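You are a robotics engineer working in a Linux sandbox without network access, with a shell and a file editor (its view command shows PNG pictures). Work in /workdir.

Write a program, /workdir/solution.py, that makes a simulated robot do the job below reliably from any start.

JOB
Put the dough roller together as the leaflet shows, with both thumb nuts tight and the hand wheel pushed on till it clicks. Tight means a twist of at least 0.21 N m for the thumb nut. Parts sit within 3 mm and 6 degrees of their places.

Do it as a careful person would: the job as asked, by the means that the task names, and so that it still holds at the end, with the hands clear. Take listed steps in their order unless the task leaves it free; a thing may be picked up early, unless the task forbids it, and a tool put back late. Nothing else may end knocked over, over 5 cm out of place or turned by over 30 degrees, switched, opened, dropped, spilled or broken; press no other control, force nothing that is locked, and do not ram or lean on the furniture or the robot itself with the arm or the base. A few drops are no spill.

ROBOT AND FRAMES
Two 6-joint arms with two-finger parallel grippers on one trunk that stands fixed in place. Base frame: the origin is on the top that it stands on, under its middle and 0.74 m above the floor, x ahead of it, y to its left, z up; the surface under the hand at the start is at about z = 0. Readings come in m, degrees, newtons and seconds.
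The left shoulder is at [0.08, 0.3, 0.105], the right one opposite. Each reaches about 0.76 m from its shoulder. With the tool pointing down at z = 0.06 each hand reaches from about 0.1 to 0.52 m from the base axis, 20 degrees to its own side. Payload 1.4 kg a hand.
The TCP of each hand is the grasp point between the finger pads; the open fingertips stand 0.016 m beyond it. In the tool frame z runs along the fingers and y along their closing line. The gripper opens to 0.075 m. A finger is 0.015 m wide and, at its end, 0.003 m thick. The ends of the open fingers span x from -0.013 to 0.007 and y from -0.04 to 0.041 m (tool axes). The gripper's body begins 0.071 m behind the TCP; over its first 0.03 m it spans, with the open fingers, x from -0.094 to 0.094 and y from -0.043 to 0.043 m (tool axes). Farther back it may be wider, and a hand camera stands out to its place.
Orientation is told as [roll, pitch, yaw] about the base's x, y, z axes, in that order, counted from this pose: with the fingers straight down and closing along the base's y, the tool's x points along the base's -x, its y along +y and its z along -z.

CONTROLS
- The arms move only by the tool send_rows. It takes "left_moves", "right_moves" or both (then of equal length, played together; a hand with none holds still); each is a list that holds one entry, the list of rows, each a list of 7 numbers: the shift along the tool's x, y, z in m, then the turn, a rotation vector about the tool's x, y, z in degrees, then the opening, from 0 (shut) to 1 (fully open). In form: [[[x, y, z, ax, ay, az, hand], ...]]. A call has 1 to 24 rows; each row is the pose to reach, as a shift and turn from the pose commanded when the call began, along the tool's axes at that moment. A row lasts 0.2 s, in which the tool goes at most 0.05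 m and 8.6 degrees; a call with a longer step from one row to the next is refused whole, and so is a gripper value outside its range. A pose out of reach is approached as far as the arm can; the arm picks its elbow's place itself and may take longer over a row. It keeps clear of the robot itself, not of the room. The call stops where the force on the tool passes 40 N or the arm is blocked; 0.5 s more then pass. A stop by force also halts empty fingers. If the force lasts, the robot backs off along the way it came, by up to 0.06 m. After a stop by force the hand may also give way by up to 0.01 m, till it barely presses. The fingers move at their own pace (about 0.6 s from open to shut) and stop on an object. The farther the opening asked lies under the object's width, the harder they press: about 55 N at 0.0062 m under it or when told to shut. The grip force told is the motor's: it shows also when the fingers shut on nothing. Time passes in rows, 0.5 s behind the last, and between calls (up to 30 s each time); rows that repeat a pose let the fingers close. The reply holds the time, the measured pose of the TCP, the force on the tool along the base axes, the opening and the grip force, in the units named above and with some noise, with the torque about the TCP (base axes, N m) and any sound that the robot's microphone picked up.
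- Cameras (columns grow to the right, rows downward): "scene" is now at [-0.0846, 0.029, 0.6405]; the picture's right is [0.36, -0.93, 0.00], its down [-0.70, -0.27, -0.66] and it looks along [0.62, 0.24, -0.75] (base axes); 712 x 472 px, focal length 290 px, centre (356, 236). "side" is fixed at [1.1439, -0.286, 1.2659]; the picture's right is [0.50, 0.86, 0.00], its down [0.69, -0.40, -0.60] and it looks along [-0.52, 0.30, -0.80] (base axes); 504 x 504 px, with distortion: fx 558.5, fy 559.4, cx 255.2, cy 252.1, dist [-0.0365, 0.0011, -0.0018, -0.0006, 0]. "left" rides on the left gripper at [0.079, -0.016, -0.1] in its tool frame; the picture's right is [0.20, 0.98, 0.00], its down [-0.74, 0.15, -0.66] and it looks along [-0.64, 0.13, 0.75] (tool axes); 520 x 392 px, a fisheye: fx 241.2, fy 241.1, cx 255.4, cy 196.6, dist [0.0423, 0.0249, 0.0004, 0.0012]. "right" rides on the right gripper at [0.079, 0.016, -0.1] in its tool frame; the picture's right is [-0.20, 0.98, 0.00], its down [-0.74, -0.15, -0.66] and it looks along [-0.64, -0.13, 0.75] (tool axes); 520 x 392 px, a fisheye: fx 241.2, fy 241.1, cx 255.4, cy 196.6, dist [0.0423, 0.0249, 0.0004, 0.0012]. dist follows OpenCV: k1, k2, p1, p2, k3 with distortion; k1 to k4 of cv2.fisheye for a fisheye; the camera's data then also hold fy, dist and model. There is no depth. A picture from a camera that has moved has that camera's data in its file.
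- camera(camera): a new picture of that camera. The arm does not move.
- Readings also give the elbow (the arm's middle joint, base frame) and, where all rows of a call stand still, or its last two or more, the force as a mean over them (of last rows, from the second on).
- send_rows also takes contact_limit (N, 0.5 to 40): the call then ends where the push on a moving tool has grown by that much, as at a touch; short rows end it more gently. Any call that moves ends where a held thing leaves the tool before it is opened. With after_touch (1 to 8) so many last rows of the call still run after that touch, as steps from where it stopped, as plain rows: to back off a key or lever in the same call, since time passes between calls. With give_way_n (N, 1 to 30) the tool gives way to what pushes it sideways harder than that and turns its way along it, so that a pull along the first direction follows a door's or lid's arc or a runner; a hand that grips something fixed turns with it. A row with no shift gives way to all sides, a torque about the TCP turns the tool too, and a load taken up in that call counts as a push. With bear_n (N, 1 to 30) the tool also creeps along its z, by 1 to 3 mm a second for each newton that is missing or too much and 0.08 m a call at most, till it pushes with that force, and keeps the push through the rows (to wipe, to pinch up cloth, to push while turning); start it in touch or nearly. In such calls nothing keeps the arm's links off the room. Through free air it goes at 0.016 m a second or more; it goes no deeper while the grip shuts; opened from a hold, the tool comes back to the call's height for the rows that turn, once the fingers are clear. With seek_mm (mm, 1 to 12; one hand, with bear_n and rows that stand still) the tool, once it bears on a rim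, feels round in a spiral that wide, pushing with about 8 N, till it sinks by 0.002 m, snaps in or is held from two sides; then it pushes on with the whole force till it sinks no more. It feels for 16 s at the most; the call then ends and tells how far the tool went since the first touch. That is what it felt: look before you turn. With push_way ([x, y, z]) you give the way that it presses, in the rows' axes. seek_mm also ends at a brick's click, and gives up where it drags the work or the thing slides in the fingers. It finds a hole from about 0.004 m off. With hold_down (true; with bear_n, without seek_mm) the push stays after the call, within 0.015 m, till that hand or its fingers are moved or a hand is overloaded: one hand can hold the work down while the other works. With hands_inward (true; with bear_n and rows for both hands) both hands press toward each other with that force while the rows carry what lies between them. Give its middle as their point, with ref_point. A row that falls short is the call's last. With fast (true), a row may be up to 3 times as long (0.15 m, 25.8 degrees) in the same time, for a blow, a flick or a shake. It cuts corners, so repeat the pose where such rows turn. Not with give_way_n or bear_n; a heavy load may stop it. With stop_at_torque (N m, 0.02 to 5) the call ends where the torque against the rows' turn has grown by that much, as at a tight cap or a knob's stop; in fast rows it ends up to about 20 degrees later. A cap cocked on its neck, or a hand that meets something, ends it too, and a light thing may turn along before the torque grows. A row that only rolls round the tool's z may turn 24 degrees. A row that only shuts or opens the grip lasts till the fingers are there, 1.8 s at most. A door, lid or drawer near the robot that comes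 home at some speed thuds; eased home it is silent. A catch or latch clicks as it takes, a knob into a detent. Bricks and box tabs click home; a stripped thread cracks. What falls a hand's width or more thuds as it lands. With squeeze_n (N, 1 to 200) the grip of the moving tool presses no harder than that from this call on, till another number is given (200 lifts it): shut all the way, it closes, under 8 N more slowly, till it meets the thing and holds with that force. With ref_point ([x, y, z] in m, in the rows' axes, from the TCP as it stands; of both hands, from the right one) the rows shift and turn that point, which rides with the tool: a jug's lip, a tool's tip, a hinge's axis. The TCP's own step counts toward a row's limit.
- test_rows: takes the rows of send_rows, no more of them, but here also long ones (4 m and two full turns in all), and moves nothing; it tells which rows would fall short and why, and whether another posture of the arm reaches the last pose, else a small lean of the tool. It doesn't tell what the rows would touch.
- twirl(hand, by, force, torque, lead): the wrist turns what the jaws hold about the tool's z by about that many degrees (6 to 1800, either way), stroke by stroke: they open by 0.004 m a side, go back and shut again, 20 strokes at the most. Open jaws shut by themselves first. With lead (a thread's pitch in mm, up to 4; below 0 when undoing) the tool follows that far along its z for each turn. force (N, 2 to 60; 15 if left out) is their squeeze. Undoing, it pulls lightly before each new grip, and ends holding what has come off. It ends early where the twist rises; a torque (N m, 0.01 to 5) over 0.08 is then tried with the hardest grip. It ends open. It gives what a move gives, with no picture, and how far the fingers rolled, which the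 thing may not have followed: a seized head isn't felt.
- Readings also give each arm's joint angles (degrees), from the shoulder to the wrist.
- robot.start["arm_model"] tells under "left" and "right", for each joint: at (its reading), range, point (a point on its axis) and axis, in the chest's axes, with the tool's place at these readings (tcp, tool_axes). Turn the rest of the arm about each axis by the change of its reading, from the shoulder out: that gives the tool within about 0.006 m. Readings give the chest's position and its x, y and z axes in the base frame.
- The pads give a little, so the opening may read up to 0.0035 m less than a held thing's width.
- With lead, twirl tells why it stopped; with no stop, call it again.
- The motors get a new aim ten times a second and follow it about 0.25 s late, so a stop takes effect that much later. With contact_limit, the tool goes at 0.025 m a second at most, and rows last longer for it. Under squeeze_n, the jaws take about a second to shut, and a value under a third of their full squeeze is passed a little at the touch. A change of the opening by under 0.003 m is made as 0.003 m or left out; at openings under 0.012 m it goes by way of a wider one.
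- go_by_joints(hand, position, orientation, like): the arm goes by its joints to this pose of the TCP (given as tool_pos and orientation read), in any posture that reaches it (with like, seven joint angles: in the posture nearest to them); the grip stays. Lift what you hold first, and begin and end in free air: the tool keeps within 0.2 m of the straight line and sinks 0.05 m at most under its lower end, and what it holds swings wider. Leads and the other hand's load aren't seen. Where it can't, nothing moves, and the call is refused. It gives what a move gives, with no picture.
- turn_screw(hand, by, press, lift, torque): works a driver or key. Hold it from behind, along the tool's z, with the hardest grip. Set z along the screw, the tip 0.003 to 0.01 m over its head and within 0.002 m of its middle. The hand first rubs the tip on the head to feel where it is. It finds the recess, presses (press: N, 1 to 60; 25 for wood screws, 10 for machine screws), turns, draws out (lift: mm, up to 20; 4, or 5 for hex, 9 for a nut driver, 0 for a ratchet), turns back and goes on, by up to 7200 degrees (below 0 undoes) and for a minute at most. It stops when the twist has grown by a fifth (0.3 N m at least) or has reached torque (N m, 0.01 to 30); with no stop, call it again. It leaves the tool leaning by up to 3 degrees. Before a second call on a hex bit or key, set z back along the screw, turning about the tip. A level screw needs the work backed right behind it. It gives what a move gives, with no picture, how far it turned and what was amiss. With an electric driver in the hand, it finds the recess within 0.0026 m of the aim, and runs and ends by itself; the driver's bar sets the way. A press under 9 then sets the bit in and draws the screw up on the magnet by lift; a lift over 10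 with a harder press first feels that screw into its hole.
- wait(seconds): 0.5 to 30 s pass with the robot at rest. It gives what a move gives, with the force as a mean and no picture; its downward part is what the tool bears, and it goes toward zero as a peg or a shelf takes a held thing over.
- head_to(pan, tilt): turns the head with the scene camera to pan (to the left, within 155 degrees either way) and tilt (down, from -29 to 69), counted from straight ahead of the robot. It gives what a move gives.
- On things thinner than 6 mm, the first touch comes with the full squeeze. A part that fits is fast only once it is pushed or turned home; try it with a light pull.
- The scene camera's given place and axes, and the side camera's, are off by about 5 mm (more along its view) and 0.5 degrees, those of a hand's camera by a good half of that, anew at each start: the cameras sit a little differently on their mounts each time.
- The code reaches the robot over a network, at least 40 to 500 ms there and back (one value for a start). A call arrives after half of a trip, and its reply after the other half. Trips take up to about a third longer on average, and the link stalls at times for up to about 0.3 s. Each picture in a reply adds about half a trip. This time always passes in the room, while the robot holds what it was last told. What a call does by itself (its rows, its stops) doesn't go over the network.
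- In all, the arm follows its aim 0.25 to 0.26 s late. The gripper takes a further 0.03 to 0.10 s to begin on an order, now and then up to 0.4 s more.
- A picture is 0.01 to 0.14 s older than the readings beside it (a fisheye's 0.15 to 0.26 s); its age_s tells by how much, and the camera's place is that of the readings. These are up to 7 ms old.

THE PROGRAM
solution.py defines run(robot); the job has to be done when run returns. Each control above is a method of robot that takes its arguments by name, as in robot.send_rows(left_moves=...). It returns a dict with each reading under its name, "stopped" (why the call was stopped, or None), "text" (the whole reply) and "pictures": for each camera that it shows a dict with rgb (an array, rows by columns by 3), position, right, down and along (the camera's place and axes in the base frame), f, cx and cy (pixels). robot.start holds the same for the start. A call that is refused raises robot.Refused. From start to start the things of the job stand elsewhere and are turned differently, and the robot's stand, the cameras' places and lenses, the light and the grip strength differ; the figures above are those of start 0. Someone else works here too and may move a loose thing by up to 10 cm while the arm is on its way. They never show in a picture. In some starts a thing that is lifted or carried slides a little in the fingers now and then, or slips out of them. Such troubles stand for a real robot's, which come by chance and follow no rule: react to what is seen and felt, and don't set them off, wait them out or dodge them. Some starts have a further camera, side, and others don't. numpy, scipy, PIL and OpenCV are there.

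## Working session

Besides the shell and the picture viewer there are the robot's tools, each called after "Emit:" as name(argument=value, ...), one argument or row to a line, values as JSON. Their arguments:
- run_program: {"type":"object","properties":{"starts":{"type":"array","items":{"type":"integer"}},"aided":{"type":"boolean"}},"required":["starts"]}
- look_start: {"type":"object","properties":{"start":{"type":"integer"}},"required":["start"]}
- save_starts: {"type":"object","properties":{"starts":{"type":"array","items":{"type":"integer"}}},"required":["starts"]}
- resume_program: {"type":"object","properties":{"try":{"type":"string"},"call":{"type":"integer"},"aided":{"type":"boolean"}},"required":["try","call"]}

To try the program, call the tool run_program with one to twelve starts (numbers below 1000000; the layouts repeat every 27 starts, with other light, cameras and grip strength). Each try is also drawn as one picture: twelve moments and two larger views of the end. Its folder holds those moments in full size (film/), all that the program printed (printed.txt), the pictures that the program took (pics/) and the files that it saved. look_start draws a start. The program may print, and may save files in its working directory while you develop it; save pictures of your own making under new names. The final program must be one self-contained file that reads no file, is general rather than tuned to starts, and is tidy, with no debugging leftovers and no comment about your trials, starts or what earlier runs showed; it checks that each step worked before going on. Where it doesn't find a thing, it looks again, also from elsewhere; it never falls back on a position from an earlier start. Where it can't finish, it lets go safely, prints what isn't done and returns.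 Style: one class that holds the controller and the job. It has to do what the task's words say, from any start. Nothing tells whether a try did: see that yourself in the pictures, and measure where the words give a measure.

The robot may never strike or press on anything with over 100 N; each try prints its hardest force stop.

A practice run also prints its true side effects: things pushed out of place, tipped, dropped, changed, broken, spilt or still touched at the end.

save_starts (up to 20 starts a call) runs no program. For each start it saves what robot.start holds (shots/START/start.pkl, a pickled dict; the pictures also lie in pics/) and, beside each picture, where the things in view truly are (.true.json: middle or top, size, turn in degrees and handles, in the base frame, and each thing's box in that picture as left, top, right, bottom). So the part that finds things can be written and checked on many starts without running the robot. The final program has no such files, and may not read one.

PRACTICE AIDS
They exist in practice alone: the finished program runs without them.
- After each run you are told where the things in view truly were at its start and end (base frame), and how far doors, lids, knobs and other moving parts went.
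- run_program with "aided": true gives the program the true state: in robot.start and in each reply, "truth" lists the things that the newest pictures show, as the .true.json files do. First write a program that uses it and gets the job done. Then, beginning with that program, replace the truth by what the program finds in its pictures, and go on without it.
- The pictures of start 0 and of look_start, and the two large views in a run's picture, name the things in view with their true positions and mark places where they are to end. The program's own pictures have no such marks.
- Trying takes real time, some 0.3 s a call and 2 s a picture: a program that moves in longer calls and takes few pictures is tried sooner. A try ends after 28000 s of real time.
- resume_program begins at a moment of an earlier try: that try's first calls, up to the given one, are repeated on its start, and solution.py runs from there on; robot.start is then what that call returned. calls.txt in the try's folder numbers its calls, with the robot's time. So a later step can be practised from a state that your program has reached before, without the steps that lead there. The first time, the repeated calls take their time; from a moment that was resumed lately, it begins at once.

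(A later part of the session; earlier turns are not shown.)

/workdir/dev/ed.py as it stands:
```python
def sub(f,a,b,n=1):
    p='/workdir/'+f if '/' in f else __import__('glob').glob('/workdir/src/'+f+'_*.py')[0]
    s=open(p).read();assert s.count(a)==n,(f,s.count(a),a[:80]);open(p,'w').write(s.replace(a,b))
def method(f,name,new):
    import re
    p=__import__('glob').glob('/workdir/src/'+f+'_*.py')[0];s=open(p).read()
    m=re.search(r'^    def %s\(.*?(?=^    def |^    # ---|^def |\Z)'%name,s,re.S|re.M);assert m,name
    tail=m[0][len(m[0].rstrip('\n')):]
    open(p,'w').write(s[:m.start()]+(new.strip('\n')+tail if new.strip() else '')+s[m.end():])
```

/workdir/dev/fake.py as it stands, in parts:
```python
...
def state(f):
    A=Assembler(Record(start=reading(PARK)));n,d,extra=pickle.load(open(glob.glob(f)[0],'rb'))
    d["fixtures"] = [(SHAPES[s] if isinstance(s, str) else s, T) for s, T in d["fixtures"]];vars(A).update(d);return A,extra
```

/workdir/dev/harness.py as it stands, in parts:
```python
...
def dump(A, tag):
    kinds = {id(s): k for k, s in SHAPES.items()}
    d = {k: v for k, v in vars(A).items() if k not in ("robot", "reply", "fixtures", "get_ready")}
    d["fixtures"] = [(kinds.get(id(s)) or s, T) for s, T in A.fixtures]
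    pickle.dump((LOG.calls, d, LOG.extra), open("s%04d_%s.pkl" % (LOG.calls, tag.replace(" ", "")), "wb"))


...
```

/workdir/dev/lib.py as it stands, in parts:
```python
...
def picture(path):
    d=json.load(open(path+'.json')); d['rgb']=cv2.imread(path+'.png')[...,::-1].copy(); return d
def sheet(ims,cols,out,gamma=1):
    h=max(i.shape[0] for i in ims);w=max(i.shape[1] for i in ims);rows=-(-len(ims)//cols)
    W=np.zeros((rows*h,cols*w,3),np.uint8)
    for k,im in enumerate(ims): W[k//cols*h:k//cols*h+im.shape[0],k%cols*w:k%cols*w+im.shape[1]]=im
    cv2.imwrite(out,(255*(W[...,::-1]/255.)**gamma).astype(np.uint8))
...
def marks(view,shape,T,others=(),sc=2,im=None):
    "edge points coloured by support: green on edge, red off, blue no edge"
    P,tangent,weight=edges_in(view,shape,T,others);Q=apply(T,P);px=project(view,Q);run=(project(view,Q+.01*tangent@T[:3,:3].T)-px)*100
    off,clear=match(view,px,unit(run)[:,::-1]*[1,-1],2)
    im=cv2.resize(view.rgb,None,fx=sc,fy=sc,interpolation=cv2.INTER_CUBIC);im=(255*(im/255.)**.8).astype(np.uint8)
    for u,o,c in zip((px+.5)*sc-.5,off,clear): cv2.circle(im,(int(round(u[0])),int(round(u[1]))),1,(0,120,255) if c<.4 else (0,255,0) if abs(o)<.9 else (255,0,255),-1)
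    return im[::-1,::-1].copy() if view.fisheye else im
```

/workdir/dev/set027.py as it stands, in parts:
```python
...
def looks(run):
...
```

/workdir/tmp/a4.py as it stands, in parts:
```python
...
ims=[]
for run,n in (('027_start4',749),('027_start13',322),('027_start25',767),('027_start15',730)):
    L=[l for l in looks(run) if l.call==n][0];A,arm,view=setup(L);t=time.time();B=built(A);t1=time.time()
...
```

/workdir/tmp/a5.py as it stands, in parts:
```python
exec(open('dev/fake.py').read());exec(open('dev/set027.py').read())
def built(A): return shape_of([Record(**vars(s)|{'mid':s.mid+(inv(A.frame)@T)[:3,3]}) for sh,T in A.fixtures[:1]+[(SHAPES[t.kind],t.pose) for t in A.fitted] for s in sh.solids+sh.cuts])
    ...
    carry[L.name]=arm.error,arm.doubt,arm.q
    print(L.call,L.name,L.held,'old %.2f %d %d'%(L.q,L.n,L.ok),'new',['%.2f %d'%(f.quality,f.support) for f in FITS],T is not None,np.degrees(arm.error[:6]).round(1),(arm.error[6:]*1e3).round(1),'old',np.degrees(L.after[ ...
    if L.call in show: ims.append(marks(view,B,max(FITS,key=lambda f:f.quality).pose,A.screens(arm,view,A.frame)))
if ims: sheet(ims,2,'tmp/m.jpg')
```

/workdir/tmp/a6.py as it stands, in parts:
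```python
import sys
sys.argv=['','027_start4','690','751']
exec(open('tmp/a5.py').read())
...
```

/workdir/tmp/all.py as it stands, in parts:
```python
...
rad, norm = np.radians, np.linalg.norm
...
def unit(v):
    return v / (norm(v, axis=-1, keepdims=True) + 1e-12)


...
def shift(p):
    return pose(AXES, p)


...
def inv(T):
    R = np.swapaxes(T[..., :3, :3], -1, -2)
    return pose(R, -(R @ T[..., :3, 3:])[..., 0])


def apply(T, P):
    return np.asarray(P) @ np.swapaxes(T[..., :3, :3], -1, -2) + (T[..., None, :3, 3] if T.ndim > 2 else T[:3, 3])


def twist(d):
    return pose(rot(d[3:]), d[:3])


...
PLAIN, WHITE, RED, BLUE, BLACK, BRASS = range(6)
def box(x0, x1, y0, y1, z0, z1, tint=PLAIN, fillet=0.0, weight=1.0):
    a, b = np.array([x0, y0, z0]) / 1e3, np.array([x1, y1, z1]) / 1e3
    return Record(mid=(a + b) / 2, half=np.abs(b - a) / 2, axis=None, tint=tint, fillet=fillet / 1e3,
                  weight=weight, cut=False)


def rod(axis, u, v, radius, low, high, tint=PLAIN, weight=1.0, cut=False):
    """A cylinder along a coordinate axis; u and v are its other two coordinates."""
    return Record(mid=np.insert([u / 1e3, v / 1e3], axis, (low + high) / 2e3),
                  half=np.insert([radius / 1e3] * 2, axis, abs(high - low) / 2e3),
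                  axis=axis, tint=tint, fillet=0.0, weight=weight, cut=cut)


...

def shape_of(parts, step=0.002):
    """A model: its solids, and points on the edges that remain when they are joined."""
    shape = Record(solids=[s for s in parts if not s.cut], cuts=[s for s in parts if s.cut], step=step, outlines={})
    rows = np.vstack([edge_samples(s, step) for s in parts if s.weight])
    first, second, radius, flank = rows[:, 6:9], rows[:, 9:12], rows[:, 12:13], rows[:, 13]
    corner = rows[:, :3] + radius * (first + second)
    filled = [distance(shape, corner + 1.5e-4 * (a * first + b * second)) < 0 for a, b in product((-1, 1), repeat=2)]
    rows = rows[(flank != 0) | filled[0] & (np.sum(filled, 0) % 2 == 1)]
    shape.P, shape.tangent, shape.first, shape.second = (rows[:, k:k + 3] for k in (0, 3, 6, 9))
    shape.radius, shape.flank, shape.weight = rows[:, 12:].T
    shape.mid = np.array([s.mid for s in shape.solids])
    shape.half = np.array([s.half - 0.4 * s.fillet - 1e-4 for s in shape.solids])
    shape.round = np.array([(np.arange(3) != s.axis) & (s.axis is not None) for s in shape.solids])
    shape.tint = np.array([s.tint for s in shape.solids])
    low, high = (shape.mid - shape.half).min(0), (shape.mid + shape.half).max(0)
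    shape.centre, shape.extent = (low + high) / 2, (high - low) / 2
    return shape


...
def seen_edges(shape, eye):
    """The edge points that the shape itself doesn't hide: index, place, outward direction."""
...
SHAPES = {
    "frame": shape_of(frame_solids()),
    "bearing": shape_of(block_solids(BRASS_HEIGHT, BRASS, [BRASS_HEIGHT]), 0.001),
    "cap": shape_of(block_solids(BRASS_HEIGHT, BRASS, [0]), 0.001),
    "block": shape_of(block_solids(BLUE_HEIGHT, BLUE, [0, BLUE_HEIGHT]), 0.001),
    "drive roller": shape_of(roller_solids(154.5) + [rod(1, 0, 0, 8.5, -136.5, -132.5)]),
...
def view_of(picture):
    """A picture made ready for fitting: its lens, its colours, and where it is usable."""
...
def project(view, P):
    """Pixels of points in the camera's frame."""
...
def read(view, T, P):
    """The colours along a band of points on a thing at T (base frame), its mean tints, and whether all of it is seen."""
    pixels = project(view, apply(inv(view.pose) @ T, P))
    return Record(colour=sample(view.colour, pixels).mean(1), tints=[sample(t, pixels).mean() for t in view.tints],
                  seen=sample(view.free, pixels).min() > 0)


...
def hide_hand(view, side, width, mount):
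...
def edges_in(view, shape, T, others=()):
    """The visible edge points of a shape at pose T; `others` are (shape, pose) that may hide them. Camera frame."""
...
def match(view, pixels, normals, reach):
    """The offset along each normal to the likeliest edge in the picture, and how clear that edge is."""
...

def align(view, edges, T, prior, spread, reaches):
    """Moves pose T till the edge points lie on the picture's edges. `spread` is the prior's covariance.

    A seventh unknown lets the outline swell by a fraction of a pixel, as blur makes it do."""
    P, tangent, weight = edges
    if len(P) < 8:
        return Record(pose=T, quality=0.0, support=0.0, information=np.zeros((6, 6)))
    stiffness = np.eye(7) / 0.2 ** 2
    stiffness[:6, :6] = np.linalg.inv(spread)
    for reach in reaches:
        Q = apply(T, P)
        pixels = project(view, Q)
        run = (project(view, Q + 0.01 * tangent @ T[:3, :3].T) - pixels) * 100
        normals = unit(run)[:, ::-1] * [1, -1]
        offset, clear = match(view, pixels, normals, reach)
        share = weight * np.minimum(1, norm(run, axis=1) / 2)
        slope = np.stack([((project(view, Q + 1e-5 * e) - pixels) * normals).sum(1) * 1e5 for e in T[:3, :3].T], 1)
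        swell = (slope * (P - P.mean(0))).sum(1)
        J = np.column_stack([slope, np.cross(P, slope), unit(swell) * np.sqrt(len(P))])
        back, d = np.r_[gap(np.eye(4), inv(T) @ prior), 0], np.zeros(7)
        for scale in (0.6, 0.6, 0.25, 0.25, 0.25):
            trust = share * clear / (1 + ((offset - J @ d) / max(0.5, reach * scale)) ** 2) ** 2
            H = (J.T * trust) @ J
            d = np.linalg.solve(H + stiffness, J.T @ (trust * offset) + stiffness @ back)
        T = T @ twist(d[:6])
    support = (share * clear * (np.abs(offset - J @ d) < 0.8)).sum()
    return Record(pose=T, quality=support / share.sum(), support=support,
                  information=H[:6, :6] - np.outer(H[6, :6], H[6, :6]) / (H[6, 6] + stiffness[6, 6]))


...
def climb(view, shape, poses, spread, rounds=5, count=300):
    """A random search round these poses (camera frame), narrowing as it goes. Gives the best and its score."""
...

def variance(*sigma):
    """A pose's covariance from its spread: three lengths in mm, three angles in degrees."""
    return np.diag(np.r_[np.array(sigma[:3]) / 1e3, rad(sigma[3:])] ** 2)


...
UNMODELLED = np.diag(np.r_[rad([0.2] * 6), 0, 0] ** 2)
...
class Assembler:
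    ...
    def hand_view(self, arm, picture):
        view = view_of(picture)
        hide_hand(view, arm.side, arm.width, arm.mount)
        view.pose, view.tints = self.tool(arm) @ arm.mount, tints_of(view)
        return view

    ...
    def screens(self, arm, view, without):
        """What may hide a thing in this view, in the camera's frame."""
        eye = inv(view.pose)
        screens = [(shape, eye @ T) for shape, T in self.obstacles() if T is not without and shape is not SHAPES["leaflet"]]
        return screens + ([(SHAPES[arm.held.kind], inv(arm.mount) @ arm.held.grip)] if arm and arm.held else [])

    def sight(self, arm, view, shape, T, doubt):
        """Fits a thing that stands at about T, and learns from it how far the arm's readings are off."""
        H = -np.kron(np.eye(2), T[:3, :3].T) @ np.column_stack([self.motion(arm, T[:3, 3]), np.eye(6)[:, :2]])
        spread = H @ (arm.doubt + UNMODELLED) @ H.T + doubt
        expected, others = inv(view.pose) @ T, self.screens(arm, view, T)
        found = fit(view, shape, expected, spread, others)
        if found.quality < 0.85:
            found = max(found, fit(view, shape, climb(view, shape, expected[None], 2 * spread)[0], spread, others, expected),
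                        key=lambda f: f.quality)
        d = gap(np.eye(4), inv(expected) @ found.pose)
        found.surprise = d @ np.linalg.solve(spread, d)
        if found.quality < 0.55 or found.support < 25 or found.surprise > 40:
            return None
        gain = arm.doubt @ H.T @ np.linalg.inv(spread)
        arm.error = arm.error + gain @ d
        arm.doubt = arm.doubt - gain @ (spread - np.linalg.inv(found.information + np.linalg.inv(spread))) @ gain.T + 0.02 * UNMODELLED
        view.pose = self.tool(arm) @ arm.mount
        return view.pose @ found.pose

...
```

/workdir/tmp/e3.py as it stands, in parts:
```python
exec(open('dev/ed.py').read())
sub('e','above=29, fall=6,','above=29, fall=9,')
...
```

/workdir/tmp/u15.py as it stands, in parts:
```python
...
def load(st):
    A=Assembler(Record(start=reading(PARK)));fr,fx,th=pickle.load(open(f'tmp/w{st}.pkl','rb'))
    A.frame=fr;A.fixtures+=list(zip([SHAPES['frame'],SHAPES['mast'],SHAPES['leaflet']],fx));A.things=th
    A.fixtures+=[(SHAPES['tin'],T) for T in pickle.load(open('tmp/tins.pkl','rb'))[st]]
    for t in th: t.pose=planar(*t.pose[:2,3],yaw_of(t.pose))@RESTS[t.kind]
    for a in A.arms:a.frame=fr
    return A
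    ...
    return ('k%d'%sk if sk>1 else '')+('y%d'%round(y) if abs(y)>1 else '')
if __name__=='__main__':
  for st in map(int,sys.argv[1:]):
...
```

```bash
cd /workdir && cat > tmp/e1.py <<'E'
exec(open('dev/ed.py').read())
sub('b','def shape_of(parts, step=0.002):\n    """A model: its solids, and points on the edges that remain when they are joined."""\n    shape = Record(solids=[s for s in parts if not s.cut], cuts=[s for s in parts if s.cut], step=step, outlines={})',
 'def shape_of(parts, step=0.002, slack=0.0):\n    """A model: its solids, and points on the edges that remain when they are joined. These may be off by `slack`."""\n    shape = Record(solids=[s for s in parts if not s.cut], cuts=[s for s in parts if s.cut], step=step, slack=slack, outlines={})')
sub('d','def align(view, edges, T, prior, spread, reaches):','def align(view, edges, T, prior, spread, reaches, slack=0.0):')
sub('d','''        offset, clear = match(view, pixels, normals, reach)
        share''','''        loose = np.hypot(1, slack * view.focal[0] / norm(Q, axis=1, keepdims=True))
        offset, clear = match(view, pixels, normals * loose, reach)
        share''')
sub('d','- pixels) * normals).sum(1) * 1e5 for e in T[:3, :3].T], 1)','- pixels) * normals).sum(1) * 1e5 for e in T[:3, :3].T], 1) / loose')
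sub('d','T, prior, spread, reaches)\n        T = found.pose','T, prior, spread, reaches, shape.slack)\n        T = found.pose')
sub('d','def variance(*sigma):','''def seek(view, shape, expected, spread, others=()):
    """Fits a shape that is about where it is expected, from the more starting points the worse it fits."""
    random, root = np.random.default_rng(0), np.linalg.cholesky(spread)
    best = fit(view, shape, expected, spread, others)
    for k in range(10):
        if best.quality > 0.85 - 0.015 * k:
            break
        start = best.pose @ twist(1.5 * root @ random.normal(size=6)) if k else climb(view, shape, expected[None], 4 * spread)[0]
        best = max(best, fit(view, shape, expected if k == 1 else start, spread, others, expected, k > 0), key=lambda f: f.quality)
    return best


def variance(*sigma):''')
sub('f','''        found = fit(view, shape, expected, spread, others)
        if found.quality < 0.85:
            found = max(found, fit(view, shape, climb(view, shape, expected[None], 2 * spread)[0], spread, others, expected),
                        key=lambda f: f.quality)
''','''        found = seek(view, shape, expected, spread, others)
''')
E
python3 tmp/e1.py
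cat > dev/replay.py <<'E'
exec(open('dev/fake.py').read());exec(open('dev/set027.py').read())
def built(A): return shape_of([Record(**vars(s)|{'mid':s.mid+(inv(A.frame)@T)[:3,3]}) for sh,T in A.fixtures[:1]+[(SHAPES[t.kind],t.pose) for t in A.fitted] for s in sh.solids+sh.cuts],slack=.0005)
_fit=fit
def fit(*a,**k):
    f=_fit(*a,**k);FITS.append(f);return f
def replay(run,lo=0,hi=9999,show=(),verbose=True,skip=3):
    global FITS
    ims=[];carry={};cache={};out=[];k=0
    for L in looks(run):
        if L.what!='frame' or not lo<=L.call<=hi: continue
        if 'screw' in L.state:
            k+=1
            if k%skip and L.call not in show: continue
        A,extra=state(L.state);arm=A.arms[L.name=='right'];arm.q,arm.width=L.posture,L.width
        if L.name in carry:
            arm.error,arm.doubt,q,st=carry[L.name];arm.doubt=arm.doubt+UNMODELLED*(8 if st!=L.state else min(8*norm(q-arm.q)**2,8))
        if L.held and not arm.held: arm.held=Record(kind=L.held)
        if not L.held and arm.held: arm.held.pose=A.frame@shift(extra[1][:3,3]);arm.held=None
        if L.held: arm.held.grip=L.grip
        if 'screw' in L.state: A.things.append(A.fitted.pop())
        view=A.hand_view(arm,picture(L.path))
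        if len(A.fitted) not in cache: cache[len(A.fitted)]=built(A)
        B=cache[len(A.fitted)];nf=len(A.fitted);A.fitted=[];A.fixtures[0]=(B,A.frame)
        FITS=[];t=time.time();e0=arm.error.copy()
        T=A.sight(arm,view,B,A.frame,variance(.5,.5,.3,.05,.05,.1))
        carry[L.name]=arm.error,arm.doubt,arm.q,L.state;best=max(FITS,key=lambda f:f.quality)
        if verbose and (verbose>1 or best.quality<.72 or T is None): print(run,L.call,L.name,L.held,nf,'old %.2f %d'%(L.q,L.ok),'new',' '.join('%.2f'%f.quality for f in FITS),'n %d'%best.support,T is not None,np.degrees(arm.error[:6]).round(1),'%.2fs'%(time.time()-t))
        kinds={id(s):k for k,s in SHAPES.items()}
        out.append(Record(**vars(L),T=best.pose,quality=best.quality,info=best.information,support=best.support,good=T is not None,nf=nf,mount=arm.mount,side=arm.side,frame=A.frame,error=arm.error,others=[(kinds[id(s)],P) for s,P in A.screens(arm,view,A.frame)]))
        if L.call in show: ims.append(marks(view,B,best.pose,A.screens(arm,view,A.frame)))
    if ims: sheet(ims,2,'tmp/m.jpg')
    return out
E
cat > tmp/r1.py <<'E'
exec(open('dev/replay.py').read())
for s in sys.argv[1:]:
    pickle.dump(replay('027_start'+s),open('tmp/rep%s.pkl'%s,'wb'))
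E
time (python3 tmp/r1.py 25 0 4 13 > tmp/r1a.txt & python3 tmp/r1.py 15 1 7 8 > tmp/r1b.txt; wait); cat tmp/r1a.txt tmp/r1b.txt | cut -c5-190 | awk 'NR%2==0' | head -70; wc -l tmp/r1?.txt
```

```text
start25 302 left nut 9 old 0.32 1 new 0.59 0.60 0.60 0.60 0.36 0.60 0.60 0.61 0.61 0.60 0.28 n 580 True [ 0.6 -0.3  0.2  1.4 -1.7 -0.5] 0.69s
start25 308 left nut 9 old 0.34 1 new 0.64 0.65 0.65 0.65 0.41 0.65 0.65 0.65 0.65 0.65 0.64 n 624 True [ 0.7 -0.4  0.6  1.  -1.8 -0.4] 0.67s
start25 317 left None 9 old 0.46 1 new 0.56 0.60 0.60 0.61 0.44 0.61 0.61 0.61 0.61 0.61 0.36 n 465 True [ 0.7 -0.8  0.8  1.1 -1.9 -0.4] 0.62s
start25 474 left nut 10 old 0.35 0 new 0.65 0.63 0.63 0.63 0.39 0.63 0.63 0.45 0.63 0.63 0.68 n 593 True [ 0.2  0.2  0.9  0.4 -0.7 -0.2] 0.64s
start25 480 left nut 10 old 0.46 0 new 0.70 0.64 0.71 0.71 0.41 0.71 0.71 0.71 0.70 0.71 0.70 n 583 True [ 0.2  0.1  1.2  0.  -0.6 -0. ] 0.62s
start25 487 left nut 10 old 0.20 1 new 0.69 0.69 0.70 0.70 0.37 0.69 0.69 0.70 0.69 0.69 0.70 n 580 True [ 0.1  0.1  1.3 -0.2 -0.5  0. ] 0.74s
start25 493 left nut 10 old 0.47 1 new 0.67 0.67 0.68 0.68 0.38 0.68 0.68 0.68 0.68 0.68 0.68 n 600 True [ 0.   0.   1.4 -0.3 -0.4  0.1] 0.82s
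start25 498 left nut 10 old 0.30 1 new 0.63 0.63 0.63 0.63 0.36 0.63 0.62 0.63 0.63 0.63 0.63 n 620 True [-0.  -0.   1.5 -0.3 -0.4  0.1] 0.83s
start25 707 left plate 11 old 0.58 0 new 0.67 0.44 0.68 0.57 0.68 0.68 0.68 0.68 0.68 0.68 0.68 n 261 True [ 0.3 -0.7  1.5  0.4 -1.  -0.7] 0.63s
start25 723 left None 11 old 0.57 0 new 0.66 0.56 0.67 0.67 0.67 0.66 0.66 0.67 0.66 0.67 0.67 n 342 True [ 0.3 -0.7  1.4  0.5 -0.9 -0.7] 0.69s
start25 750 left plate 12 old 0.73 1 new 0.68 0.67 0.69 0.67 0.54 0.68 0.68 0.69 0.69 0.68 0.68 n 434 True [-0.2 -1.3  2.7 -1.  -0.2 -1.3] 0.62s
start25 756 left plate 12 old 0.72 1 new 0.66 0.58 0.64 0.66 0.47 0.66 0.65 0.65 0.64 0.66 0.67 n 380 True [-0.2 -1.3  2.7 -0.9 -0.1 -1.3] 0.61s
start25 762 left plate 12 old 0.70 1 new 0.59 0.58 0.59 0.59 0.48 0.59 0.58 0.59 0.59 0.61 0.53 n 380 True [-0.3 -1.3  2.6 -0.9 -0.  -1.3] 0.62s
start25 779 right wheel 13 old 0.57 1 new 0.71 0.68 0.70 0.55 0.32 0.69 0.70 0.70 0.70 0.28 0.40 n 896 True [ 0.2 -1.1  1.5 -3.4 -0.6 -2.8] 1.61s
start25 797 right wheel 13 old 0.73 1 new 0.71 0.71 0.71 0.71 0.71 0.71 0.71 0.71 0.71 0.71 0.71 n 806 True [ 0.1 -1.2  1.7 -3.7 -0.6 -3.4] 0.96s
start25 803 right wheel 13 old 0.67 1 new 0.69 0.69 0.69 0.69 0.69 0.69 0.69 0.69 0.69 0.69 0.69 n 831 True [ 0.2 -1.2  1.7 -3.7 -0.6 -3.4] 1.50s
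start25 811 right wheel 13 old 0.65 1 new 0.69 0.68 0.69 0.68 0.69 0.69 0.69 0.69 0.68 0.69 0.69 n 832 True [ 0.2 -1.2  1.8 -3.8 -0.6 -3.4] 1.40s
start25 821 right wheel 13 old 0.56 1 new 0.69 0.68 0.69 0.69 0.69 0.69 0.69 0.69 0.69 0.69 0.69 n 838 True [ 0.  -1.2  1.7 -3.6 -0.5 -3.4] 1.02s
start25 829 right wheel 13 old 0.61 1 new 0.68 0.68 0.70 0.70 0.70 0.70 0.70 0.70 0.70 0.70 0.68 n 807 True [-0.  -1.2  1.6 -3.5 -0.4 -3.3] 0.91s
start25 838 right wheel 13 old 0.70 1 new 0.66 0.66 0.66 0.66 0.66 0.66 0.66 0.66 0.66 0.69 0.69 n 714 True [-0.  -1.1  1.6 -3.6 -0.5 -3.3] 0.86s
start25 843 right wheel 13 old 0.59 1 new 0.70 0.70 0.69 0.70 0.70 0.70 0.70 0.70 0.68 0.70 0.70 n 835 True [ 0.  -1.2  1.6 -3.6 -0.5 -3.4] 0.98s
start25 851 right wheel 13 old 0.66 1 new 0.69 0.69 0.69 0.69 0.71 0.70 0.70 0.69 0.70 0.69 0.69 n 851 True [ 0.  -1.1  1.5 -3.5 -0.5 -3.3] 0.92s
start25 860 right wheel 13 old 0.63 1 new 0.66 0.65 0.65 0.65 0.66 0.65 0.65 0.66 0.66 0.65 0.65 n 724 True [-0.1 -1.1  1.5 -3.5 -0.4 -3.4] 0.90s
start25 865 right wheel 13 old 0.59 1 new 0.67 0.68 0.69 0.68 0.69 0.68 0.68 0.69 0.69 0.68 0.68 n 818 True [-0.1 -1.1  1.5 -3.4 -0.4 -3.4] 0.95s
start25 873 right wheel 13 old 0.65 1 new 0.70 0.71 0.70 0.71 0.70 0.70 0.70 0.71 0.70 0.70 0.70 n 850 True [-0.  -1.1  1.4 -3.4 -0.4 -3.3] 0.96s
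start25 882 right wheel 13 old 0.66 1 new 0.66 0.68 0.66 0.66 0.67 0.66 0.66 0.66 0.66 0.66 0.67 n 736 True [-0.1 -1.1  1.4 -3.3 -0.4 -3.2] 0.93s
start0 249 left None 6 old 0.72 1 new 0.72 0.72 0.72 0.72 0.72 0.72 0.72 0.71 0.71 0.72 n 711 True [ 1.   0.2 -1.3 -3.2 -1.7  0.1] 0.68s
start0 478 left nut 9 old 0.50 0 new 0.64 0.62 0.61 0.62 0.40 0.61 0.62 0.62 0.62 0.62 0.34 n 577 True [ 1.  -0.5 -0.5 -3.8 -1.7  0. ] 0.68s
start0 485 left nut 9 old 0.62 1 new 0.68 0.67 0.67 0.68 0.37 0.67 0.67 0.67 0.68 0.68 0.68 n 616 True [ 1.  -0.7 -0.3 -4.  -1.7  0.1] 0.66s
start0 495 left None 9 old 0.22 1 new 0.63 0.62 0.62 0.62 0.41 0.62 0.63 0.63 0.62 0.32 0.37 n 539 True [ 1.  -0.7 -0.2 -4.  -1.7  0.1] 0.67s
start0 661 left nut 10 old 0.87 1 new 0.71 0.71 0.71 0.71 0.39 0.70 0.71 0.71 0.71 0.71 0.71 n 947 True [ 0.5  0.  -0.8 -3.7 -1.2 -0.3] 0.95s
start0 831 left plate 11 old 0.43 1 new 0.63 0.65 0.65 0.33 0.65 0.65 0.67 0.65 0.66 0.41 0.34 n 542 True [ 0.9  0.6 -1.4 -3.2 -1.5 -0.2] 1.13s
start0 837 left plate 11 old 0.66 1 new 0.65 0.65 0.65 0.62 0.65 0.65 0.65 0.65 0.65 0.65 0.59 n 506 True [ 0.8  0.6 -1.5 -3.1 -1.3 -0.3] 0.78s
start0 842 left plate 11 old 0.55 1 new 0.65 0.65 0.65 0.67 0.65 0.65 0.66 0.65 0.65 0.67 0.68 n 591 True [ 0.8  0.7 -1.6 -3.  -1.3 -0.2] 0.83s
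start0 878 left plate 12 old 0.99 1 new 0.71 0.71 0.71 0.72 0.33 0.71 0.71 0.70 0.68 0.32 n 242 True [ 1.  -0.6  0.3 -4.4 -1.2  0.1] 0.77s
start0 895 left wheel 13 old 0.53 0 new 0.65 0.62 0.67 0.66 0.27 0.67 0.66 0.67 0.67 0.64 0.51 n 891 True [ 0.8 -0.8  0.  -3.7 -1.8  0.3] 1.32s
start0 901 left wheel 13 old 0.56 1 new 0.68 0.68 0.68 0.68 0.64 0.67 0.67 0.64 0.68 0.68 0.68 n 884 True [ 0.7 -0.9  0.2 -3.8 -1.8  0.4] 1.10s
start0 910 left wheel 13 old 0.55 1 new 0.64 0.63 0.64 0.64 0.63 0.63 0.64 0.65 0.65 0.64 0.64 n 818 True [ 0.7 -0.9  0.2 -3.7 -1.8  0.3] 1.29s
start0 915 left wheel 13 old 0.63 1 new 0.65 0.65 0.65 0.65 0.63 0.65 0.65 0.65 0.63 0.65 0.66 n 822 True [ 0.6 -0.9  0.2 -3.8 -1.8  0.3] 1.14s
start0 925 right None 14 old 0.38 0 new 0.32 0.59 0.67 0.26 0.24 0.64 0.24 0.39 0.31 0.26 0.26 n 881 True [ 0.2 -0.1 -0.6  4.9 -1.4  0.3] 1.82s
start4 141 right block 4 old 0.61 1 new 0.56 0.62 0.62 0.27 0.25 0.61 0.26 0.30 0.62 0.26 0.24 n 349 True [-1.   0.2 -0.9  2.5  2.7  0.9] 0.64s
start4 349 left nut 9 old 0.46 1 new 0.62 0.62 0.61 0.27 0.31 0.61 0.65 0.44 0.49 0.33 0.26 n 574 True [ 0.1 -0.1  0.   3.2 -1.1 -3.3] 0.90s
start4 355 left nut 9 old 0.67 1 new 0.70 0.70 0.70 0.70 0.41 0.70 0.70 0.70 0.70 0.70 0.70 n 553 True [ 0.3 -0.5  0.6  2.8 -1.6 -3. ] 0.75s
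start4 367 left nut 9 old 0.35 1 new 0.70 0.71 0.69 0.70 0.40 0.70 0.70 0.70 0.70 0.70 0.70 n 598 True [ 0.3 -0.8  1.   2.4 -1.8 -2.9] 0.95s
start4 560 left nut 10 old 0.51 1 new 0.69 0.70 0.70 0.31 0.42 0.70 0.70 0.50 0.70 0.30 0.27 n 1026 True [-0.1  0.5  0.2  3.1 -0.8 -3.5] 1.21s
start4 737 left plate 11 old 0.80 1 new 0.69 0.70 0.70 0.63 0.70 0.70 0.70 0.70 0.70 0.63 0.63 n 489 True [ 0.5  1.3 -1.2  4.1 -1.5 -3.7] 0.80s
start4 772 left plate 11 old 0.80 1 new 0.61 0.62 0.61 0.26 0.61 0.61 0.32 0.62 0.61 0.57 0.56 n 265 True [-0.2  0.7 -0.6  3.4 -0.8 -3.8] 0.60s
start4 781 left plate 11 old 0.37 0 new 0.64 0.67 0.67 0.44 0.67 0.67 0.44 0.67 0.64 0.44 0.41 n 292 True [-0.1  0.7 -0.6  3.4 -0.8 -3.8] 0.59s
start4 790 left plate 11 old 0.35 0 new 0.68 0.68 0.67 0.41 0.68 0.69 0.48 0.68 0.69 0.68 0.68 n 294 True [-0.1  0.6 -0.4  3.3 -0.9 -3.8] 0.73s
start4 806 left plate 11 old 0.33 0 new 0.59 0.59 0.42 0.48 0.58 0.43 0.49 0.59 0.62 0.43 0.43 n 253 True [-0.   0.8 -0.6  3.4 -1.  -3.8] 0.68s
start4 812 left plate 11 old 0.31 0 new 0.59 0.59 0.56 0.38 0.49 0.57 0.49 0.56 0.63 0.63 0.59 n 256 True [-0.   0.9 -0.7  3.4 -1.1 -3.9] 0.70s
start4 820 left plate 11 old 0.06 0 new 0.60 0.60 0.60 0.60 0.61 0.61 0.60 0.61 0.69 0.60 0.60 n 267 True [-0.   1.  -0.8  3.3 -1.2 -3.9] 0.79s
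start4 830 left plate 11 old 0.27 0 new 0.66 0.66 0.51 0.50 0.66 0.50 0.50 0.66 0.66 0.50 0.53 n 268 True [-0.   1.1 -0.9  3.4 -1.3 -4. ] 0.73s
start4 838 left plate 11 old 0.05 0 new 0.68 0.67 0.61 0.68 0.62 0.61 0.61 0.61 0.69 0.68 0.68 n 275 True [-0.1  1.1 -1.   3.4 -1.3 -4.1] 0.62s
start4 852 left plate 11 old 0.01 0 new 0.67 0.67 0.55 0.57 0.67 0.54 0.55 0.67 0.67 0.67 0.67 n 267 True [-0.1  1.2 -1.1  3.5 -1.2 -4.2] 0.53s
start4 860 left plate 11 old 0.00 0 new 0.66 0.65 0.53 0.66 0.51 0.66 0.53 0.65 0.66 0.66 0.65 n 260 True [-0.1  1.3 -1.2  3.5 -1.2 -4.2] 0.52s
start4 872 left plate 11 old 0.05 0 new 0.64 0.65 0.66 0.45 0.39 0.65 0.67 0.65 0.63 0.64 0.58 n 274 True [-0.2  1.2 -1.2  3.5 -1.1 -4.3] 0.67s
start4 936 left plate 11 old 0.55 1 new 0.65 0.67 0.66 0.66 0.66 0.67 0.67 0.65 0.67 0.65 0.66 n 501 True [ 0.5  1.2 -1.6  4.2 -1.7 -3.4] 0.76s
start4 978 left plate 11 old 0.67 1 new 0.70 0.66 0.69 0.61 0.70 0.67 0.61 0.69 0.69 0.61 0.61 n 481 True [ 0.5  1.4 -1.9  4.6 -1.7 -3.6] 0.76s
start4 1040 left plate 11 old 0.31 0 new 0.69 0.53 0.69 0.45 0.67 0.68 0.69 0.68 0.32 0.68 0.54 n 372 True [ 0.4  1.7 -2.2  4.9 -1.4 -3.3] 0.65s
start4 1048 left plate 11 old 0.46 1 new 0.68 0.68 0.68 0.68 0.70 0.69 0.69 0.68 0.68 0.69 0.71 n 343 True [ 0.4  1.5 -2.2  4.8 -1.4 -3.3] 0.65s
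start4 1054 left plate 11 old 0.56 1 new 0.63 0.64 0.64 0.63 0.64 0.64 0.64 0.63 0.64 0.64 0.64 n 337 True [ 0.4  1.4 -2.2  4.9 -1.3 -3.3] 0.71s
start4 1058 left plate 11 old 0.42 0 new 0.63 0.63 0.63 0.63 0.63 0.63 0.63 0.63 0.63 0.63 0.63 n 334 True [ 0.4  1.5 -2.2  4.9 -1.2 -3.3] 0.68s
start4 1062 left plate 11 old 0.36 0 new 0.63 0.62 0.64 0.63 0.63 0.64 0.64 0.64 0.64 0.64 0.64 n 341 True [ 0.4  1.5 -2.2  4.9 -1.1 -3.3] 0.65s
start4 1068 left plate 11 old 0.28 0 new 0.64 0.54 0.64 0.63 0.64 0.63 0.63 0.63 0.63 0.64 0.63 n 336 True [ 0.3  1.5 -2.3  5.  -1.1 -3.3] 0.66s
start4 1072 left plate 11 old 0.32 0 new 0.68 0.63 0.68 0.67 0.68 0.68 0.67 0.68 0.68 0.68 0.67 n 322 True [ 0.3  1.5 -2.2  4.9 -1.1 -3.3] 0.64s
start4 1085 left plate 11 old 0.33 0 new 0.70 0.65 0.70 0.70 0.70 0.69 0.71 0.70 0.70 0.70 0.70 n 346 True [ 0.2  1.5 -2.3  5.  -1.1 -3.3] 0.54s
start4 1090 left plate 11 old 0.53 0 new 0.70 0.70 0.71 0.71 0.70 0.71 0.71 0.71 0.71 0.71 0.71 n 335 True [ 0.2  1.5 -2.3  5.  -1.1 -3.3] 0.52s
start4 1110 left plate 11 old 0.47 0 new 0.63 0.63 0.63 0.63 0.63 0.63 0.63 0.63 0.63 0.63 0.63 n 311 True [ 0.2  1.5 -2.3  5.  -1.1 -3.4] 0.63s
start4 1114 left plate 11 old 0.37 1 new 0.68 0.69 0.69 0.69 0.68 0.69 0.68 0.69 0.69 0.68 0.68 n 302 True [ 0.1  1.5 -2.3  5.  -1.1 -3.4] 0.63s
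  306 tmp/r1a.txt
  127 tmp/r1b.txt
  433 total
real	6m38.061s
user	9m58.643s
sys	0m36.677s
```

```bash
cd /workdir && cat > tmp/b7.py <<'E'
exec(open('dev/fake.py').read())
P0=dict(L=104,W=140,t0=2,t=6.2,b=39.6,yi=108.1,yo=123.9,fl=49.9,f=.9,cx0=34.6,cx1=39.9,ch=39.3,sx=28.3,sr=3.9,H=138.1,sh=161.4,nr=3.6,nh=147.4,a=15.7,px0=48.4,px1=88.5,py0=72.8,py1=88.4,ph=77.8,qx=68,qy=80.5,qr=3,qh=89.1,
 bw=20.4,by=12.7,bh=20,uh=47.3,R=22.2,RL=90.1,cr=13,cl=98.3,rs=5.9,ze1=69.2,ze2=116.6,g0=133.5,g1=141.7,gr=25.5,stub=154.5,stub2=134.5,
 ba=40.4,b0=104,b1=128.3,bt=8,bb=3,bar=11.2,hw=10.7,hl=69.5,hh=21.9,hf=1.5,ef=.6,br=4.4,nR=15.3,n0=6.7,n1=18,ni=4.6,pa=27.5,pb=95.7,pt=12,pr=4.5,pf=.5)
if os.path.exists('tmp/asm.pkl'): P0.update(pickle.load(open('tmp/asm.pkl','rb')))
def make(p,nf):
    p=Record(**p);C=116
    S=[box(-p.L,p.L,-p.W,p.W,p.t0,p.t,WHITE)]
    for s in (-1,1):
        S+=[box(-p.b,p.b,s*p.yi,s*p.yo,p.t,p.fl,RED,p.f),box(s*p.cx0,s*p.cx1,-p.yi,p.yi,p.t,p.ch,RED,.5),rod(2,p.sx,s*C,p.sr,p.H,p.sh),rod(2,-p.sx,s*C,p.nr,p.H,p.nh,weight=.3)]
        for r in (-1,1): S+=[box(r*p.a,r*p.b,s*p.yi,s*p.yo,p.fl,p.H,RED,p.f),box(r*p.px0,r*p.px1,s*p.py0,s*p.py1,p.t,p.ph,PLAIN,.6),rod(2,r*p.qx,s*p.qy,p.qr,p.ph,p.qh)]
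    def blk(h,g): return [box(-14.4,14.4,-8.8,8.8,0,h,0,.3)]+[box(-p.bw,p.bw,s*8.8,s*p.by,0,h,0,.3) for s in (-1,1)]+[rod(1,0,z,6.5,-p.by,p.by,cut=True) for z in g]
    def rol(st): return [rod(1,0,0,p.R,-p.RL,p.RL),rod(1,0,0,p.cr,-p.cl,p.cl),rod(1,0,0,p.rs,-st,p.g0),rod(1,0,0,p.gr,p.g0,p.g1,weight=.05)]
    br=[box(-p.bar,p.bar,-p.b0,p.b0,p.bb,p.bt,0,p.ef),box(-p.hw,p.hw,-p.hl,p.hl,p.bt,p.hh,0,p.hf)]
    for s in (-1,1): br+=[box(-p.ba,p.ba,s*p.b0,s*p.b1,0,p.bt,0,p.ef)]+[rod(2,r*p.sx,s*C,p.br,0,p.bt,cut=True) for r in (-1,1)]
    nut=[rod(2,0,0,p.nR,p.n0,p.n1,weight=.4),rod(2,0,0,10.3,0,p.n0,weight=.3),rod(2,0,0,p.ni,0,p.n1,cut=True)]
    pl=[box(-p.pa,p.pa,-p.pb,p.pb,0,p.pt,0,p.pf)]+[rod(2,0,s*p.qy,p.pr,0,p.pt,cut=True) for s in (-1,1)]
    parts=[(blk(p.bh,[p.bh]),(0,s*C,p.fl)) for s in (1,-1)]+[(rol(p.stub)+[rod(1,0,0,8.5,-136.5,-132.5)],(0,0,p.ze1))]+[(blk(p.uh,[0,p.uh]),(0,s*C,p.fl+p.bh)) for s in (1,-1)]+[(rol(p.stub2),(0,0,p.ze2))]+[(blk(p.bh,[0]),(0,s*C,p.fl+p.bh+p.uh)) for s in (1,-1)]
    parts+=[(br,(0,0,p.H))]+[(nut,(p.sx,s*C,p.H+p.bt)) for s in (1,-1)]+[(pl,(s*p.qx,0,p.ph)) for s in (1,-1)]
    return joined([(shape_of(S),np.eye(4))]+[(shape_of(so),shift(np.array(at)/1e3)) for so,at in parts[:nf]])
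def joined(parts):
    shape=Record(**vars(parts[0][0])|dict(outlines={},slack=.0005))
    for name in ('P','mid','tangent','first','second','radius','flank','weight','half','round','tint'):
        setattr(shape,name,np.concatenate([getattr(s,name)+T[:3,3] if name in ('P','mid') else getattr(s,name) for s,T in parts]))
    return shape
obs=[]
for s in (25,0,4,13,15,1,7,8):
    seen={}
    for L in pickle.load(open('tmp/rep%d.pkl'%s,'rb')):
        if L.good and L.nf in (0,3,6,8,9,10,11,12,13) and not(s==4 and L.call>752) and not (s==15 and L.call>733) and not(s==13 and L.call>325): seen[(L.nf,L.held)]=L
    for L in seen.values():
        v=view_of(picture(L.path));hide_hand(v,L.side,L.width,L.mount);L.view=v;L.others=[(SHAPES[k],T) for k,T in L.others];obs.append(L)
if __name__=='__main__':
  print(len(obs));free=list(P0);m=len(free);P=dict(P0)
  for reach in (3,2,2,1.5):
    full=make(P,13);pert=[make({**P,n:P[n]+.002},13) for n in free];sh={n:make(P,n) for n in set(L.nf for L in obs)}
    bad=[n for n,s in zip(free,pert) if len(s.P)!=len(full.P)];pert=[full if len(s.P)!=len(full.P) else s for s in pert];blocks=[];Q_=[]
    for L in obs:
        v,B=L.view,sh[L.nf];f=align(v,edges_in(v,B,L.T,L.others),L.T,L.T,variance(3,3,3,1,1,1),(2,1.5),.0005);T=L.T=f.pose;Q_.append((L.nf,f.quality))
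        eye=inv(T)[:3,3];idx,X_,out=seen_edges(B,eye);E,tan,w=edges_in(v,B,T,L.others)
        key={tuple(x):i for i,x in enumerate(X_)};k=np.array([key[tuple(x)] for x in E]);idx=idx[k]
        Q=apply(T,E);px=project(v,Q);run=(project(v,Q+.01*tan@T[:3,:3].T)-px)*100;nn=unit(run)[:,::-1]*[1,-1];lo=np.hypot(1,.0005*240/norm(Q,axis=1,keepdims=True))
        off,cl=match(v,px,nn*lo,reach);w=w*np.minimum(1,norm(run,axis=1)/2)*cl
        g=np.stack([((project(v,Q+1e-5*e)-px)*nn).sum(1)*1e5 for e in T[:3,:3].T],1)/lo
        d=(E-B.P[idx])/(B.radius[idx,None]+1e-12)
        Jp=np.stack([((s.P[idx]-full.P[idx]+(s.radius[idx]-full.radius[idx])[:,None]*d)*g).sum(1)/.002 for s in pert],1)
        blocks.append([np.hstack([g,np.cross(E,g)]),Jp,off,w,np.zeros(6)])
    d=np.zeros(m)
    for it in range(5):
        H=np.eye(m)*4.;b=np.zeros(m);sv=[]
        for J6,Jp,off,w,d6 in blocks:
            ww=w/(1+((off-Jp@d-J6@d6)/max(.6,reach*.35))**2)**2;A_=np.linalg.inv((J6.T*ww)@J6+np.eye(6));Bm=(Jp.T*ww)@J6;c=J6.T@(ww*off)
            H+=(Jp.T*ww)@Jp-Bm@A_@Bm.T;b+=Jp.T@(ww*off)-Bm@A_@c;sv.append((A_,Bm,c))
        d=np.linalg.solve(H,b)
        for bl,(A_,Bm,c) in zip(blocks,sv): bl[4]=A_@(c-Bm.T@d)
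    for n,x in zip(free,d): P[n]+=x
    for L,bl in zip(obs,blocks): L.T=L.T@twist(bl[4])
    Q_=np.array(Q_);print(reach,bad,{int(n):Q_[Q_[:,0]==n,1].mean().round(2).item() for n in set(Q_[:,0])})
  sd=np.sqrt(np.diag(np.linalg.inv(H)));print(' '.join('%s=%.1f%s'%(n,P[n],'?'*int(s>.12)) for n,s in zip(free,sd)));pickle.dump(P,open('tmp/asm.pkl','wb'))
  ims=[marks(L.view,make(P,L.nf),L.T,L.others) for L in obs if L.run=='027_start25' and (L.nf,L.held) in ((9,'nut'),(10,'nut'),(11,'plate'),(12,'plate'))];sheet(ims,2,'tmp/m.jpg')
E
time python3 tmp/b7.py
```

```text
126
3 ['bt'] {0: 0.86, 3: 0.79, 6: 0.75, 8: 0.83, 9: 0.77, 10: 0.78, 11: 0.75, 12: 0.7, 13: 0.71}
2 [] {0: 0.88, 3: 0.83, 6: 0.77, 8: 0.84, 9: 0.79, 10: 0.81, 11: 0.8, 12: 0.73, 13: 0.74}
2 [] {0: 0.88, 3: 0.83, 6: 0.78, 8: 0.84, 9: 0.79, 10: 0.81, 11: 0.8, 12: 0.74, 13: 0.74}
1.5 [] {0: 0.88, 3: 0.83, 6: 0.78, 8: 0.84, 9: 0.79, 10: 0.81, 11: 0.8, 12: 0.75, 13: 0.76}
L=104.0 W=139.9 t0=0.8? t=6.1? b=39.6 yi=107.9 yo=123.6 fl=50.0? f=0.2 cx0=34.6 cx1=40.0 ch=39.3? sx=28.1 sr=3.6 H=138.2? sh=160.9? nr=3.8 nh=147.6? a=15.7 px0=48.5 px1=88.3 py0=72.7 py1=88.6 ph=78.0? qx=67.8 qy=80.5 qr=3.0 qh=88.9? bw=20.7 by=12.8 bh=20.1 uh=47.3 R=22.2 RL=89.7 cr=13.0 cl=98.5 rs=5.9 ze1=69.9? ze2=117.2? g0=132.9 g1=142.7? gr=24.9? stub=154.2? stub2=133.4 ba=39.9 b0=103.9 b1=128.0 bt=8.0 bb=3.6 bar=11.1 hw=10.3 hl=69.8 hh=22.3 hf=2.0 ef=0.5 br=4.9 nR=15.5 n0=6.6? n1=17.8 ni=4.7? pa=28.0 pb=96.2 pt=13.1 pr=4.8? pf=2.9?
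real	0m41.243s
user	0m43.313s
sys	0m3.799s
```

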